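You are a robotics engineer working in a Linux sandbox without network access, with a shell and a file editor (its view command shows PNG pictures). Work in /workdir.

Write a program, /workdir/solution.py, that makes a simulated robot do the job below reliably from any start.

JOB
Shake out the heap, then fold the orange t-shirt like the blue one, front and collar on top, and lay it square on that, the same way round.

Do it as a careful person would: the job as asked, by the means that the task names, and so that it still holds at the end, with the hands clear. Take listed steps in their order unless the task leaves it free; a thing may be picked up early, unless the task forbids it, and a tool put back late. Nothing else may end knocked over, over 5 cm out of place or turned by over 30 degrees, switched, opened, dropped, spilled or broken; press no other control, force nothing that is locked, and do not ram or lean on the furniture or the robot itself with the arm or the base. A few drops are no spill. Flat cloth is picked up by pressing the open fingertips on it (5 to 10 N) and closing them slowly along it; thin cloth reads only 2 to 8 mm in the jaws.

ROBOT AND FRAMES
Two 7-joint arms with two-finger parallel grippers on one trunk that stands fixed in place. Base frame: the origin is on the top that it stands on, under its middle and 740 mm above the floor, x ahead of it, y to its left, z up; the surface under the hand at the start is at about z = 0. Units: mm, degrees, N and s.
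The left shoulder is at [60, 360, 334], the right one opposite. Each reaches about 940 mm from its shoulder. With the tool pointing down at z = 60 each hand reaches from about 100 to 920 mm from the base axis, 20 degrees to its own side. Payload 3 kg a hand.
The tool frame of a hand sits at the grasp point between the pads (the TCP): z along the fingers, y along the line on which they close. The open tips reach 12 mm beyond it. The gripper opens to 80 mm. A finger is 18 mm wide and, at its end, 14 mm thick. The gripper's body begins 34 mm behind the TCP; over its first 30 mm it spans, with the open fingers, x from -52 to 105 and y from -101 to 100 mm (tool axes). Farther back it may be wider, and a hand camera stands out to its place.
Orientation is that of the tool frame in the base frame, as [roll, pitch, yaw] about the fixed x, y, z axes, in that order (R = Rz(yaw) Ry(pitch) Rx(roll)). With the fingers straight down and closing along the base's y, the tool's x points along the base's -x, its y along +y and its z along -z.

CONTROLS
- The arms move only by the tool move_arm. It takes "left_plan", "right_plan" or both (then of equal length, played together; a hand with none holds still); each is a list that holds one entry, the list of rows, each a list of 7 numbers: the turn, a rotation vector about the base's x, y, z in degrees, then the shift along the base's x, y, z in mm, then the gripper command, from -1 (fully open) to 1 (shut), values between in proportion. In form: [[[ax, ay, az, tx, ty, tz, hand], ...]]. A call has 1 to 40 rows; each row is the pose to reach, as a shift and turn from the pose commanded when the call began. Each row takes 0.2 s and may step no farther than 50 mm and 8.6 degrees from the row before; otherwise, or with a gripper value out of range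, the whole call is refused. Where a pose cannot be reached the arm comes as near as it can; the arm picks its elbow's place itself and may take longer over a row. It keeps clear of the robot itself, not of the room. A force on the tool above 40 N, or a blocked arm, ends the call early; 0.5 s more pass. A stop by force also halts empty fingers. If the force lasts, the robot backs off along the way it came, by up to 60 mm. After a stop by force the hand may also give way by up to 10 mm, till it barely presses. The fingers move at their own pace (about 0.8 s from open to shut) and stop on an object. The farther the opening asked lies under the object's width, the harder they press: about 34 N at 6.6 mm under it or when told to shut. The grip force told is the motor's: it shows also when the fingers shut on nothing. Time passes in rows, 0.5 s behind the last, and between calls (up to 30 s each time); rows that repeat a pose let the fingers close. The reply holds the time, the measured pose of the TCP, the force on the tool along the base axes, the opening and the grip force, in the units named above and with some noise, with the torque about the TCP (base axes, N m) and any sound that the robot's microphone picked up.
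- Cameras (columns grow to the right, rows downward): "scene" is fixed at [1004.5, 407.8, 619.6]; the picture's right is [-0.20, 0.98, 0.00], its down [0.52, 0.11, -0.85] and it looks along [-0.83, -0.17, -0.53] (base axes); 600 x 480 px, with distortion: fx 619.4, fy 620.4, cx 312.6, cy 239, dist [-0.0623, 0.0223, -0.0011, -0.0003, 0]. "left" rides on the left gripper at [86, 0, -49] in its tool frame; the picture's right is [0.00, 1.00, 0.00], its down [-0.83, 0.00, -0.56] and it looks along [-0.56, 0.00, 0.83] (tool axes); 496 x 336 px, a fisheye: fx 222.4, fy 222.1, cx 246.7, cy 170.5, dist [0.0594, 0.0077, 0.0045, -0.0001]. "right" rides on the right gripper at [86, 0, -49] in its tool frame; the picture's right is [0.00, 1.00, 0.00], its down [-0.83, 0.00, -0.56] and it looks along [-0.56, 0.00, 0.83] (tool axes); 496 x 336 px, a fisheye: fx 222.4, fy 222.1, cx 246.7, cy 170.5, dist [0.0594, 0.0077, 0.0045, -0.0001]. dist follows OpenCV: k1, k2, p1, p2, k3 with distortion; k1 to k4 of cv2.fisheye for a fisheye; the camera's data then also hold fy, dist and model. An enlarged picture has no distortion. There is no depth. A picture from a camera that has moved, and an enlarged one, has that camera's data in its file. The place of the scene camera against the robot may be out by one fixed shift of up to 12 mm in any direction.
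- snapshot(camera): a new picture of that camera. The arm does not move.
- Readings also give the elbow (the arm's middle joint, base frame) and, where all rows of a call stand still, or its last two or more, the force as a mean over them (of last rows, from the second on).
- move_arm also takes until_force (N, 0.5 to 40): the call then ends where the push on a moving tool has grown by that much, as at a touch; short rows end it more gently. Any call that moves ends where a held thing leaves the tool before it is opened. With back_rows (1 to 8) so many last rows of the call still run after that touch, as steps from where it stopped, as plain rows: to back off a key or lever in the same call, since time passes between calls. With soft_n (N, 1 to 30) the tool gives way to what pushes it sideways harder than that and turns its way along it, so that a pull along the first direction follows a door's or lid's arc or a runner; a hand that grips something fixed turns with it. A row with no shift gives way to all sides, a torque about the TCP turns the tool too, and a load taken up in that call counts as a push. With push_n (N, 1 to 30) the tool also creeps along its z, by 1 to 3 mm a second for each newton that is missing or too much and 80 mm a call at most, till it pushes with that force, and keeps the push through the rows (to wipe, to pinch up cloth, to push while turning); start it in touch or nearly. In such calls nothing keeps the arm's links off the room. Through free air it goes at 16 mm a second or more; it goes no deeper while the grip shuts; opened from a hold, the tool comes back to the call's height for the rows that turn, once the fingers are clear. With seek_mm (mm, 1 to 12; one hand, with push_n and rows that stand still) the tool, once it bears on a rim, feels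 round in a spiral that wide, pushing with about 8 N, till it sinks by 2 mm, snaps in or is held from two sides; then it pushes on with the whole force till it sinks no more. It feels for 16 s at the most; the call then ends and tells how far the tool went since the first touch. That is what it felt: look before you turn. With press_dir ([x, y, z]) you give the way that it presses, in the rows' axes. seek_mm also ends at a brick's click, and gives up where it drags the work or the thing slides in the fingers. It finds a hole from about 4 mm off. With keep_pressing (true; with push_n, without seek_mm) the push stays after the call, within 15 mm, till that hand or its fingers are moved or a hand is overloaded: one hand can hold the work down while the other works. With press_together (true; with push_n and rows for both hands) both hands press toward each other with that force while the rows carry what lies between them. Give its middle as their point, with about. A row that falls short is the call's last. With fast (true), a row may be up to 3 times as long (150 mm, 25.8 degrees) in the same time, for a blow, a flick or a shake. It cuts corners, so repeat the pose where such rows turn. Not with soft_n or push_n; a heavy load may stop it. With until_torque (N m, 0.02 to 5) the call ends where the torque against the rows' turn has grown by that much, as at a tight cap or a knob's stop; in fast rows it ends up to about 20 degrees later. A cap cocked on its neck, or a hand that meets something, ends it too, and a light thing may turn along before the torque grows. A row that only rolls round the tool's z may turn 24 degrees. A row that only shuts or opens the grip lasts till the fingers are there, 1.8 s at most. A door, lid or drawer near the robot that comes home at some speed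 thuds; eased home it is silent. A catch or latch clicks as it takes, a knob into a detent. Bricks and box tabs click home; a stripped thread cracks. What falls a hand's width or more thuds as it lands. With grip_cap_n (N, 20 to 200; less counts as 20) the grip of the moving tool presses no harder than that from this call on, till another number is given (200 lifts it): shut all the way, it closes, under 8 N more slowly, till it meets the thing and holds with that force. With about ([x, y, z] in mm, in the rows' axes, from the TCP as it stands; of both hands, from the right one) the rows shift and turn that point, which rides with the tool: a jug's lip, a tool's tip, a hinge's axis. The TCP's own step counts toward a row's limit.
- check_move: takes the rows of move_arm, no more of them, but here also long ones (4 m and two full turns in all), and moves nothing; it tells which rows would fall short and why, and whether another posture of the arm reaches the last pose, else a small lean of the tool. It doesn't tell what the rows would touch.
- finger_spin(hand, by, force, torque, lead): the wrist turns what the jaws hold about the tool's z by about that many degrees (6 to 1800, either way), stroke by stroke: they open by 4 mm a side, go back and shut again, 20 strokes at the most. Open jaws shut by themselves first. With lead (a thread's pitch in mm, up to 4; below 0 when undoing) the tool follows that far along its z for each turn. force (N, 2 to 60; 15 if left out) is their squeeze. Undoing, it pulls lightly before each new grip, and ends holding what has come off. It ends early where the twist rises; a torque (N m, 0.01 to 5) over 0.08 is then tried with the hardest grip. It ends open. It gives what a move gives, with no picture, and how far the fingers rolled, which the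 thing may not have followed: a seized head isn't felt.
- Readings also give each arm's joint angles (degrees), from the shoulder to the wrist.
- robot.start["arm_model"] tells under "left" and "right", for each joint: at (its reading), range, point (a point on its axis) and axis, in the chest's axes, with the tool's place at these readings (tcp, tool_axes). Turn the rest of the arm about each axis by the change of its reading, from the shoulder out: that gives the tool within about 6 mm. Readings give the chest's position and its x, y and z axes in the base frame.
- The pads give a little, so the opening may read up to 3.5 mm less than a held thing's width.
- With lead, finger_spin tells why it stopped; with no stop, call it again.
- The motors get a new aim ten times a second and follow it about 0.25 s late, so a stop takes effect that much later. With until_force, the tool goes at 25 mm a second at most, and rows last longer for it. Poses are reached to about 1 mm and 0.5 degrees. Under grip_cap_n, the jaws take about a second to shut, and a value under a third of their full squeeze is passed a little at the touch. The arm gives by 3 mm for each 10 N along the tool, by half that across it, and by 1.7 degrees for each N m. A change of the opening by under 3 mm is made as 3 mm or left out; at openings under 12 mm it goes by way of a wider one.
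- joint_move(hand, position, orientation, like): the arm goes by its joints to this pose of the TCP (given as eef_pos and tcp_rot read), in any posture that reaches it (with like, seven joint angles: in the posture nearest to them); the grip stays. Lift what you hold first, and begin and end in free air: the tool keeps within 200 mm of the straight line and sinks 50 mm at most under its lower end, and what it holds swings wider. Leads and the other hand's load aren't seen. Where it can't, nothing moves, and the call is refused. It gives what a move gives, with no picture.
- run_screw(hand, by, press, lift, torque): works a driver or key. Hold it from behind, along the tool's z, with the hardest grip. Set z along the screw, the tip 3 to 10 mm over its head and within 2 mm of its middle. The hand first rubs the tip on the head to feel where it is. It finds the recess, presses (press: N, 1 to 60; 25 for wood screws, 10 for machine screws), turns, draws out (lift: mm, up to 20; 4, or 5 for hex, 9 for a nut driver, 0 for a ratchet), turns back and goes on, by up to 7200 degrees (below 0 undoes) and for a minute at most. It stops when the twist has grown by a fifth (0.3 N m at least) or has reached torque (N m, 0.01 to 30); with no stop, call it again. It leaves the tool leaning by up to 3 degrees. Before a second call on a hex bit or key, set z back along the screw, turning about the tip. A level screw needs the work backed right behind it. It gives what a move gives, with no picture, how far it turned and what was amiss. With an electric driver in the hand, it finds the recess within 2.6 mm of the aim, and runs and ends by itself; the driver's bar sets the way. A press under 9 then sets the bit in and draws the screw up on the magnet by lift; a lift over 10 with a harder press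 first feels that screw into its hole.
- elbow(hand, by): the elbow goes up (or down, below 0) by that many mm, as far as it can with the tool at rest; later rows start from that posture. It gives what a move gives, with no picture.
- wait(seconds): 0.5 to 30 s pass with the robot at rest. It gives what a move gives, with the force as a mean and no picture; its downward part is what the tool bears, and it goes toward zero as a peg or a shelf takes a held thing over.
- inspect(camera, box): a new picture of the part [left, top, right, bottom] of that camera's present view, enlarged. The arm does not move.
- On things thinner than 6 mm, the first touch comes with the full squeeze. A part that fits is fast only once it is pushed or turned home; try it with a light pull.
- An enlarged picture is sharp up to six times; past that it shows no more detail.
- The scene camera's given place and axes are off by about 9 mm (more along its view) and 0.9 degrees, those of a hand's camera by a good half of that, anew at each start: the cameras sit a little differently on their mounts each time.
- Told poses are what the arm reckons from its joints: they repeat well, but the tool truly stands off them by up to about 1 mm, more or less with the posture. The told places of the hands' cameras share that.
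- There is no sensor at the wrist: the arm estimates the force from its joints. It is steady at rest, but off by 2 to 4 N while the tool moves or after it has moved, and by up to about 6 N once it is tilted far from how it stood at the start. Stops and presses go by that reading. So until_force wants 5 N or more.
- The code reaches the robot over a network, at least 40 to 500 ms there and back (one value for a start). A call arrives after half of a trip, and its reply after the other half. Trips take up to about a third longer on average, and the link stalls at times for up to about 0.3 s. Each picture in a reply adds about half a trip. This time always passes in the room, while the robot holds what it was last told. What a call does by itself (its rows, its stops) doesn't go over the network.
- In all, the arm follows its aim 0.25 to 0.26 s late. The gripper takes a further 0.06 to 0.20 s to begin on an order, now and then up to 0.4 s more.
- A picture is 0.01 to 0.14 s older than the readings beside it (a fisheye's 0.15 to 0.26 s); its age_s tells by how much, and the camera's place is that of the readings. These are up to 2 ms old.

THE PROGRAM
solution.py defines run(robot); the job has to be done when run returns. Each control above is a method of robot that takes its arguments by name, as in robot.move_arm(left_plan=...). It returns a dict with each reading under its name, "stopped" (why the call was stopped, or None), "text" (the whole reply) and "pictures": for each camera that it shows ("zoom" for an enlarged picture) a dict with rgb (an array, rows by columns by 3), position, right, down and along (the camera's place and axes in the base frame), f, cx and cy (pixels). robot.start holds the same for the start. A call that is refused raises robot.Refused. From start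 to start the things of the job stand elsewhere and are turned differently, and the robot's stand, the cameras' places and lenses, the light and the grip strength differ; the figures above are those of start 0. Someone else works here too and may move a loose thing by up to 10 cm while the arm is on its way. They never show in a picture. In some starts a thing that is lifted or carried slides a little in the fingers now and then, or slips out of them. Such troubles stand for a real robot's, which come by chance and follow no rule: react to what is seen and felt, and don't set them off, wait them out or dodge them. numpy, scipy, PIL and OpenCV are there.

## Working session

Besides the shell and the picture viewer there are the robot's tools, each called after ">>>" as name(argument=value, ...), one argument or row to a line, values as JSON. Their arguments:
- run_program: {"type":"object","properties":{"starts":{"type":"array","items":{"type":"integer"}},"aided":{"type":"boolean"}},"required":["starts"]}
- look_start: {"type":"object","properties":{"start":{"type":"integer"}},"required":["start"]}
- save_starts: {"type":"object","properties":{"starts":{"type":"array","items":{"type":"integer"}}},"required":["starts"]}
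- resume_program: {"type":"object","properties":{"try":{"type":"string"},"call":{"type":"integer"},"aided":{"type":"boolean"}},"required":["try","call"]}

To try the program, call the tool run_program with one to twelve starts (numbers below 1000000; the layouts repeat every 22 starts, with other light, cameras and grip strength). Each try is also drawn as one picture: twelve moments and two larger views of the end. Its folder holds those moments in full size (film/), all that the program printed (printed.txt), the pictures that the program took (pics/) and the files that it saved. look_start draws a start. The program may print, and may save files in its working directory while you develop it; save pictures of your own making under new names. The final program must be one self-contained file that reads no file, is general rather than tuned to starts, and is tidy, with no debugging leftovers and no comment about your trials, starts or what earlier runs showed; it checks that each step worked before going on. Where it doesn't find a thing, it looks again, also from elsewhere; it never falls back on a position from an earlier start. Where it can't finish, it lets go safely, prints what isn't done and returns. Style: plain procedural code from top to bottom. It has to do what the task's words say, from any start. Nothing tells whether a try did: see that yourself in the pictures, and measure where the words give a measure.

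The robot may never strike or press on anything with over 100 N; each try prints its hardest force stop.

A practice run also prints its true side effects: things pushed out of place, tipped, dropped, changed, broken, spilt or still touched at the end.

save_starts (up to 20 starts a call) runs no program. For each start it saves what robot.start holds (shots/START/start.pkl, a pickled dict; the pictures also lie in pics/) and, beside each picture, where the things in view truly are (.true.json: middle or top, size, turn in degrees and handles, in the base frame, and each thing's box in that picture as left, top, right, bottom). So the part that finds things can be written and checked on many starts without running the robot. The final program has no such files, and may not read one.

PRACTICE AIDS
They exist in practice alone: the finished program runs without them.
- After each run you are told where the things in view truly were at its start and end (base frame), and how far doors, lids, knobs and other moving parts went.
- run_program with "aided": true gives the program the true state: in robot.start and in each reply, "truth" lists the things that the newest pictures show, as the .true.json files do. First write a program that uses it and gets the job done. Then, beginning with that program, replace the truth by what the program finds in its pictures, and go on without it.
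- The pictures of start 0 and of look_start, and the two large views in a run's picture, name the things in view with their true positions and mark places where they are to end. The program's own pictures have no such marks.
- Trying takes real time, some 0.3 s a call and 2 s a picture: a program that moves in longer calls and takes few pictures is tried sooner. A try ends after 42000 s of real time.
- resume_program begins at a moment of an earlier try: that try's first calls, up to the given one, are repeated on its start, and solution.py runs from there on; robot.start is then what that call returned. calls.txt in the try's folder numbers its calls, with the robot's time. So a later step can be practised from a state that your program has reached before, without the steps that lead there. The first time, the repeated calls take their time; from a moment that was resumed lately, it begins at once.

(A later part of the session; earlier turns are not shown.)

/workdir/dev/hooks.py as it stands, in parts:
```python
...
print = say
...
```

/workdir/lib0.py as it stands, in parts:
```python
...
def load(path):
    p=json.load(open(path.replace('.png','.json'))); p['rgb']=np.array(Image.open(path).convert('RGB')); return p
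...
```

```bash
cd /workdir; cat dev/mock2.py; cat show2.sh; cat lib0.py | head -60
```

```text
import sys,os,pickle,json,numpy as np,cv2,shutil
from scipy.spatial.transform import Rotation as Rot
sys.path.insert(0,'/workdir/dev'); sys.path.insert(0,'/workdir'); import kin, cal
L=int(sys.argv[1]); FACE=int(sys.argv[2]) if len(sys.argv)>2 else 0
d=f'/tmp/mock/{L}_{FACE}'; shutil.rmtree(d,ignore_errors=True); os.makedirs(d); os.chdir(d); os.environ['MOCKDIR']=d; os.environ['LIMIT']='450'
G={}; exec(compile(open('/workdir/solution.py').read(),'solution.py','exec'),G)
SC=pickle.load(open('/workdir/dev/scenes.pkl','rb'))[L]
place,mirrored,flat,unit=G['place'],G['mirrored'],G['flat'],G['unit']
class Refused(Exception): pass
C={'poly':SC['heap']+np.exp(1j*np.arange(14)*np.pi/7)*np.tile([105,80],7),'daisy':None}
def dense(p): return np.concatenate([np.linspace(a,b,12) for a,b in zip(p,np.roll(p,-1))])
class M:
    Refused=Refused
    def __init__(s,i):
        s.start=pickle.load(open(f'/workdir/shots/{i}/start.pkl','rb'))
        s.r=dict(s.start); s.r['pictures']={}; s.q={h:s.start[h+'_joint angles'] for h in ('left','right')}; s.n=0; s.sv=cal.survey(i); s.worst=[999,999]
    def move_arm(s,left_plan=None,right_plan=None,fast=False,**kw):
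        n=None; Q={}; s.n+=1; bad=''
        assert not(fast and 'push_n' in kw)
        for h,p in (('left',left_plan),('right',right_plan)):
            if p is None: continue
            json.dumps([p,fast,kw])
            a=np.array(p[0]); assert 1<=len(a)<=40 and a.shape[1]==7 and n in (None,len(a)); n=len(a)
            assert np.abs(a[:,6]).max()<=1,a[:,6]
            b=np.vstack([np.zeros(7),a]); k=3 if fast else 1
            assert np.linalg.norm(np.diff(b[:,3:6],axis=0),axis=1).max()<=50*k,'step'
            R=Rot.from_rotvec(b[:,:3],degrees=True)
            assert np.degrees((R[1:]*R[:-1].inv()).magnitude()).max()<=8.6*k,'turn'
            Q[h]=[]; R0=Rot.from_euler('xyz',s.r[h+'_tcp_rot'],degrees=True)
            for i in range(n):
                s.q[h],e,ea,mg=kin.ik(h,np.array(s.r[h+'_eef_pos'])+a[i,3:6],(R[i+1]*R0).as_matrix(),s.q[h],9); Q[h].append(s.q[h])
                if e>3 or ea>2: bad=f' REACH {h} row {i} {np.round(np.array(s.r[h+"_eef_pos"])+a[i,3:6])} e={e:.0f} {ea:.0f} q={np.round(s.q[h])}'
            s.r[h+'_eef_pos']=[round(float(v),1) for v in np.array(s.r[h+'_eef_pos'])+a[-1,3:6]]
            if 'push_n' in kw: s.r[h+'_eef_pos'][2]-=7
            s.r[h+'_tcp_rot']=list((R[-1]*Rot.from_euler('xyz',s.r[h+'_tcp_rot'],degrees=True)).as_euler('xyz',degrees=True))
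            s.r[h+'_opening']=max(4,40*(1-a[-1,6]))
        g=gp=999
        for i in range(n):
            sp=[kin.spheres(h,Q[h][i] if h in Q else s.q[h]) for h in ('left','right')]
            g=min(g,kin.gap(*sp)); gp=min(gp,kin.gap(sp[0],kin.POLE),kin.gap(sp[1],kin.POLE))
        if bad or g<5 or gp<10: G['say'](f'!! call {s.n} gap {g:.0f} pole {gp:.0f}',bad)
        s.r['time']=round(s.r['time']+.2*n+.8,1); s.r['stopped']=None
        return dict(s.r)
    def wait(s,seconds): s.r['time']+=seconds+.3; return dict(s.r)
    def snapshot(s,camera):
        s.r['time']+=.4
        for k,(h,p) in enumerate(s.sv):
            if h==camera: s.sv.pop(k); return {'pictures':{camera:p}}
        p=dict(s.start['pictures'][camera]); R=Rot.from_euler('xyz',s.r[camera+'_tcp_rot'],degrees=True)
        p['position']=list(np.array(s.r[camera+'_eef_pos'])+R.apply([86,0,-49]));p['right']=R.apply([0,1,0]);p['down']=R.apply([-.828,0,-.561]);p['along']=R.apply([-.561,0,.828])
        from lib0 import project
        q=G['corrected']({**p,'hand':camera})
        im=np.zeros_like(p['rgb']); im[:]=(130,90,55)
        def fill(poly,z,c):
            u,v,_=project(q,G['in_space'](poly,z)); cv2.fillPoly(im,[(np.c_[u,v]*16).astype('i4')],c,cv2.LINE_8,4)
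        fill(dense(place(SC['pile'],mirrored(G['FOLDED']))),35,(55,75,95))
        P=dense(C['poly']); fill(P,G['height'](P)+4,(150,78,48))
        if C['daisy'] is not None: P=C['daisy']+43*np.exp(1j*np.arange(20)*np.pi/10); fill(P,G['height'](P)+4,(160,150,135))
        p['rgb']=im
        return {'pictures':{camera:p}}
lg=G['let_go']
def let_go(hands,toward,opening,stroke=0,climb=0):
    now,scene=G['now'],G['scene']; P=[flat(now[h]) for h in hands]; m=np.mean(P); caller=sys._getframe(1); name=caller.f_code.co_name; v=caller.f_locals
    S=dense(mirrored(G['SHIRT'])); C['daisy']=None
    if name=='hang_and_lay':
        a=v['away'][v['k']]; laid=v['laid'][v['k']]
        if len(hands)==1: C['poly']=place((m,a),np.array([-15+12j,-15-12j,300-80j,min(laid,395)-50j,340+10j,350+70j]))
        elif v['drop']<330:
            fr=(m+a*(min(laid,270)-372),-a); C['poly']=place(fr,np.minimum(S.real,min(laid,270)-362)+1j*S.imag); C['chir']=FACE
            if FACE: C['daisy']=place(fr,-150)
        else:
            fr=(m+a*(laid-15),a); C['poly']=place(fr,np.maximum(S.real,-laid-15)+1j*np.clip(S.imag,-176,176)); C['fr']=fr
            good=v['cost'].__name__=='fold_cost'; natural=((P[0]-P[1])/a).imag>0
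            if good!=natural: C['daisy']=place(fr,-145)
    elif name=='fold_sleeve':
        q=G['local'](C['fr'],C['poly']); lim=86+np.maximum(-q.real-150,0)*.25; s=v['side']; C['poly']=place(C['fr'],q.real+1j*s*np.minimum(q.imag*s,lim))
    else:
        fr=v['target'] if name=='fold_in_half' else scene['pile']; C['poly']=place(fr,mirrored([88,97+48j,82+84j,-96+82j,-96])); C['daisy']=place(fr,-48)
    lg(hands,toward,opening,stroke,climb)
G['let_go']=let_go
G['run'](M(L)); print(open('log.txt').read())
#!/bin/bash
cd /workdir; d=$(ls -d runs/* | tail -1); date; echo $d; cat $d/log.txt; python3 - $d $1 <<'P'
from lib0 import *
import glob,sys
d=sys.argv[1]; n=int(sys.argv[2]) if len(sys.argv)>2 else 1
ims=[np.array(Image.open(f).convert('RGB')) for f in sorted(glob.glob(d+'/v_*.png'))]+[cv2.resize(np.array(Image.open(f).convert('RGB')),(562,450)) for f in sorted(glob.glob(d+'/pics/*zoom.png'))[-n:] if n]
if ims: grid(ims,min(3,len(ims)))
P
import numpy as np, cv2, pickle, json
def project(p,P):
    P=np.asarray(P,float); d=P-np.asarray(p['position'])
    x=d@np.asarray(p['right']);y=d@np.asarray(p['down']);z=d@np.asarray(p['along'])
    m=p.get('model'); k=p.get('dist')
    if m=='fisheye':
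        r=np.hypot(x,y)+1e-9; t=np.arctan2(r,z); td=t*(1+k[0]*t**2+k[1]*t**4+k[2]*t**6+k[3]*t**8)
        u=x/r*td; v=y/r*td; ok=t<1.25
    else:
        zz=np.maximum(z,1e-3);u=x/zz;v=y/zz; r2=u*u+v*v; ok=(z>1)&(r2<1.5)
        if k is not None:
            s=1+k[0]*r2+k[1]*r2**2+k[4]*r2**3
            u,v=u*s+2*k[2]*u*v+k[3]*(r2+2*u*u), v*s+k[2]*(r2+2*v*v)+2*k[3]*u*v
    return p['cx']+p['f']*u, p['cy']+p.get('fy',p['f'])*v, ok
def topview(p,x0,x1,y0,y1,res=2,z=0):
    # rows: x from x1 down to x0; columns: y from y1 to y0
    X,Y=np.meshgrid(np.arange(x1,x0,-res),np.arange(y1,y0,-res),indexing='ij')
    u,v,ok=project(p,np.stack([X,Y,np.full_like(X,z)],-1))
    u=np.where(ok,u,-10);v=np.where(ok,v,-10)
    return cv2.remap(np.ascontiguousarray(p['rgb']),u.astype('f4'),v.astype('f4'),cv2.INTER_LINEAR)
from PIL import Image
def load(path):
    p=json.load(open(path.replace('.png','.json'))); p['rgb']=np.array(Image.open(path).convert('RGB')); return p
def grid(ims,n,path='/tmp/m.png'):
    h=max(i.shape[0] for i in ims);w=max(i.shape[1] for i in ims)
    W=np.zeros((h*((len(ims)+n-1)//n),w*n,3),np.uint8)
    for k,i in enumerate(ims): W[k//n*h:k//n*h+i.shape[0],k%n*w:k%n*w+i.shape[1]]=i if i.ndim==3 else i[...,None]
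    Image.fromarray(W).save(path)
```

View /workdir/start0/pics/000_scene.png

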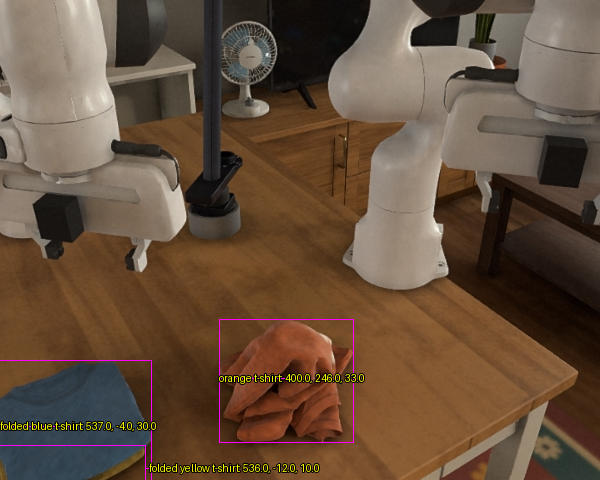

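```bash
cd /workdir; cat > /tmp/a.py <<'P'
import json,glob,numpy as np,pickle
SC=pickle.load(open('dev/scenes.pkl','rb'))
for i in range(20):
    T={}
    for f in glob.glob(f'shots/{i}/pics/*.true.json'):
        j=json.load(open(f))
        for t in (j if isinstance(j,list) else j.get('things',[])): T[t['name']]=t
    b=[t for n,t in T.items() if 'blue' in n]; o=[t for n,t in T.items() if 'orange' in n]
    if i==0: print(b,o)
    s=f'{i:2d} '
    if b:
        b=b[0]; p=b.get('middle') or b.get('top'); c=p[0]+1j*p[1]
        s+=f"pile {p} turn {b.get('turn')} dL {abs(c-60-360j):.0f} dR {abs(c-60+360j):.0f} "
    if o: s+=f"heap {o[0].get('middle') or o[0].get('top')}"
    if i in SC: s+=f" u={np.angle(SC[i]['pile'][1],deg=True):.0f} table {np.angle(SC[i]['table'][0][0],deg=True):.0f} {SC[i]['table'][1].round()}"
    print(s)
P
python3 /tmp/a.py; cat dev/e13.py; cat dev/kin.py
```

```text
[{'name': 'folded blue t-shirt', 'centre': [537.0, -4.0, 30.0], 'size': [180.0, 199.0, 20.0], 'yaw': 136.0, 'tilt': 0, 'foot_top_z': [20.0, 41.0], 'box': [4, 92, 71, 184]}] [{'name': 'orange t-shirt', 'centre': [400.0, 246.0, 33.0], 'corners': [[457.0, 334.0, 3.0], [311.0, 322.0, 10.0], [360.0, 144.0, 7.0], [495.0, 205.0, 14.0]], 'top_z': 117.0, 'own_corners': [[334.0, 166.0, 3.0], [413.0, 207.0, 1.0], [496.0, 218.0, 4.0], [322.0, 308.0, 1.0]], 'lies_open': 0.23, 'neck': [459.0, 328.0, 11.0], 'box': [48, -3, 163, 127]}]
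def run(robot):
    begin(robot)
    X = 2
    c, f = np.array([584.0, 299]), unit([0.087, 0.996])
    h = "left"
    if X == 2:
        grab(h, (458, 10), (-1, 0), 44, force=9)
        y0 = S[h][3]
        go({h: [pose(400, 10, 90), pose(340, 10, 200), pose(z=250), pose(*(c - f * 95), 250, y0 + 85)]})
        log("hang", robot.inspect(camera="scene", box=[0, 160, 400, 480]))
        go({h: [pose(*(c - f * 85), 205), pose(*(c - f * 10), 140), pose(*(c + f * 55), 68)]})
        log("laid")
        p = S[h][:2].copy()
        go({h: [pose(*(p + f * 10), gap=20), pose(*(p + f * 22), gap=44), pose(), pose(z=100), pose(z=180)]})
    look([560, 290], "done", "left")
    robot.inspect(camera="left", box=[148, 40, 348, 200])
import numpy as np, pickle
from scipy.spatial.transform import Rotation as Rot
AM=pickle.load(open('/workdir/shots/0/start.pkl','rb'))['arm_model']
def rodr(a,t):
    K=np.array([[0,-a[2],a[1]],[a[2],0,-a[0]],[-a[1],a[0],0]]); return np.eye(3)+np.sin(t)*K+(1-np.cos(t))*K@K
def fk(h,q):
    m=AM[h]; R=np.eye(3); p=np.array([0,0,334.]); P=[];A=[]
    for j in range(7):
        a=np.array(m['axis'][j]);a=a/np.linalg.norm(a); c=np.array(m['point'][j])
        P.append(R@c+p);A.append(R@a)
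        r=rodr(a,np.radians(q[j]-m['at'][j])); p=p+R@(c-r@c); R=R@r
    return R@np.array(m['tcp'])+p, R@np.array(m['tool_axes']).T, np.array(P), np.array(A)
def ik(h,x,R,q,it=30):
    q=np.array(q,float); rg=np.array(AM[h]['range']); mid=rg.mean(1); half=(rg[:,1]-rg[:,0])/2
    for k in range(it):
        t,M,P,A=fk(h,q)
        e=np.r_[(x-t)/300,Rot.from_matrix(R@M.T).as_rotvec()]
        J=np.vstack([np.cross(A,t-P).T/300,A.T])
        s=(q-mid)/half
        w=np.where(np.abs(s)>.995,.02,1)
        Jw=J*w; Ji=Jw.T@np.linalg.inv(Jw@Jw.T+1e-4*np.eye(6))
        g=-.15*s**5*3; g[6]=0; g[2]-=.05*s[2]
        g=g*(k<it-4)
        d=w*(Ji@e)+(np.eye(7)-np.linalg.pinv(J,1e-2)@J)@g
        d=d/max(1,np.abs(d).max()/.3)
        q=np.clip(q+np.degrees(d),rg[:,0],rg[:,1])
    t,M,P,A=fk(h,q)
    return q,np.linalg.norm(x-t),np.degrees(Rot.from_matrix(R@M.T).magnitude()),np.min(np.minimum(q-rg[:,0],rg[:,1]-q))
HB=np.array([[0,y,z,r] for y in (-70,-35,0,35,70) for z,r in((-68,36),)]+[[86,0,-52,27],[50,0,-70,20],[0,0,-120,50],[0,0,-165,52],[0,0,-207,58],[0,0,-245,52],[0,0,-15,12],[0,30,-15,20],[0,-30,-15,20]],float)
def spheres(h,q):
    t,M,P,A=fk(h,q)
    s=[np.c_[t+HB[:,:3]@M.T,HB[:,3]]]
    for a,b,r in((P[3],P[4],66),(P[1],P[2],68)):
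        s.append(np.c_[a+(b-a)*np.linspace(0,1,7)[:,None],np.full(7,r)])
    s.append([[*P[0][:2],z,78] for z in (60,150,240)])
    return np.vstack(s)
def gap(a,b): return (np.linalg.norm(a[:,None,:3]-b[None,:,:3],axis=2)-a[:,None,3]-b[None,:,3]).min()
POLE=np.array([[0,0,z,55 if z<130 else 25] for z in range(30,900,30)],float)Traceback (most recent call last):
  File "/tmp/a.py", line 12, in <module>
    b=b[0]; p=b.get('middle') or b.get('top'); c=p[0]+1j*p[1]
                                                 ~^^^
TypeError: 'NoneType' object is not subscriptable
```

```bash
cd /workdir; sed -i "s/b.get('middle') or b.get('top')/b['centre']/; s/o\[0\].get('middle') or o\[0\].get('top')/o[0]['centre']/; s/b.get('turn')/b['yaw']/; /if i==0/d" /tmp/a.py; python3 /tmp/a.py
```

```text
 0 pile [537.0, -4.0, 30.0] turn 136.0 dL 600 dR 595 heap [400.0, 246.0, 33.0] u=-134 table 45 [646. 257. 257. 530.]
 1 pile [181.0, -566.0, 30.0] turn 58.0 dL 934 dR 239 heap [390.0, -398.0, 33.0] u=148 table 45 [371. 257. 406. 700.]
 2 pile [311.0, -499.0, 30.0] turn 44.0 dL 895 dR 287 heap [556.0, -365.0, 33.0] u=134 table 44 [521. 260. 255. 794.]
 3 pile [394.0, 12.0, 30.0] turn 151.0 dL 482 dR 500 heap [188.0, 156.0, 33.0] u=-120 table 45 [452. 257. 257. 427.]
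 4 pile [629.0, 104.0, 30.0] turn 130.0 dL 624 dR 734 heap [446.0, 289.0, 33.0]
 5 pile [514.0, -11.0, 30.0] turn 128.0 dL 586 dR 573 heap [339.0, 199.0, 33.0] u=-142 table 45 [548. 257. 257. 531.]
 6 pile [513.0, -7.0, 30.0] turn 146.0 dL 583 dR 574 heap [367.0, 222.0, 33.0] u=-124 table 45 [598. 257. 257. 531.]
 7 pile [431.0, -3.0, 30.0] turn 133.0 dL 519 dR 515 heap [332.0, 256.0, 33.0] u=-137 table 45 [550. 257. 257. 481.]
 8 pile [547.0, 167.0, 30.0] turn 141.0 dL 524 dR 718 heap [369.0, 369.0, 33.0]
 9 pile [419.0, 40.0, 30.0] turn 118.0 dL 481 dR 537 heap [316.0, 286.0, 33.0] u=-153 table 45 [548. 257. 257. 425.]
10 pile [584.0, 299.0, 30.0] turn 175.0 dL 528 dR 842 heap [363.0, 434.0, 33.0] u=-96 table 0 [725. 550.  70. 710.]
11 pile [605.0, 92.0, 30.0] turn 141.0 dL 607 dR 708 heap [414.0, 277.0, 33.0]
12 pile [415.0, 55.0, 30.0] turn 143.0 dL 468 dR 546 heap [284.0, 293.0, 33.0] u=-127 table 45 [546. 257. 257. 428.]
13 pile [573.0, 39.0, 30.0] turn 124.0 dL 605 dR 650 heap [413.0, 271.0, 33.0]
14 pile [488.0, -26.0, 30.0] turn 135.0 dL 576 dR 543 heap [321.0, 176.0, 33.0] u=-135 table 45 [550. 257. 257. 532.]
15 pile [465.0, 72.0, 30.0] turn 132.0 dL 497 dR 592 heap [310.0, 314.0, 33.0]
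16 pile [607.0, 86.0, 30.0] turn 120.0 dL 612 dR 706 heap [477.0, 292.0, 33.0]
17 pile [363.0, -539.0, 30.0] turn 47.0 dL 949 dR 352 heap [537.0, -342.0, 33.0]
18 pile [594.0, 64.0, 30.0] turn 136.0 dL 611 dR 682 heap [422.0, 274.0, 33.0]
19 pile [527.0, -7.0, 30.0] turn 139.0 dL 594 dR 585 heap [345.0, 123.0, 33.0] u=-131 table 45 [548. 257. 257. 530.]
```

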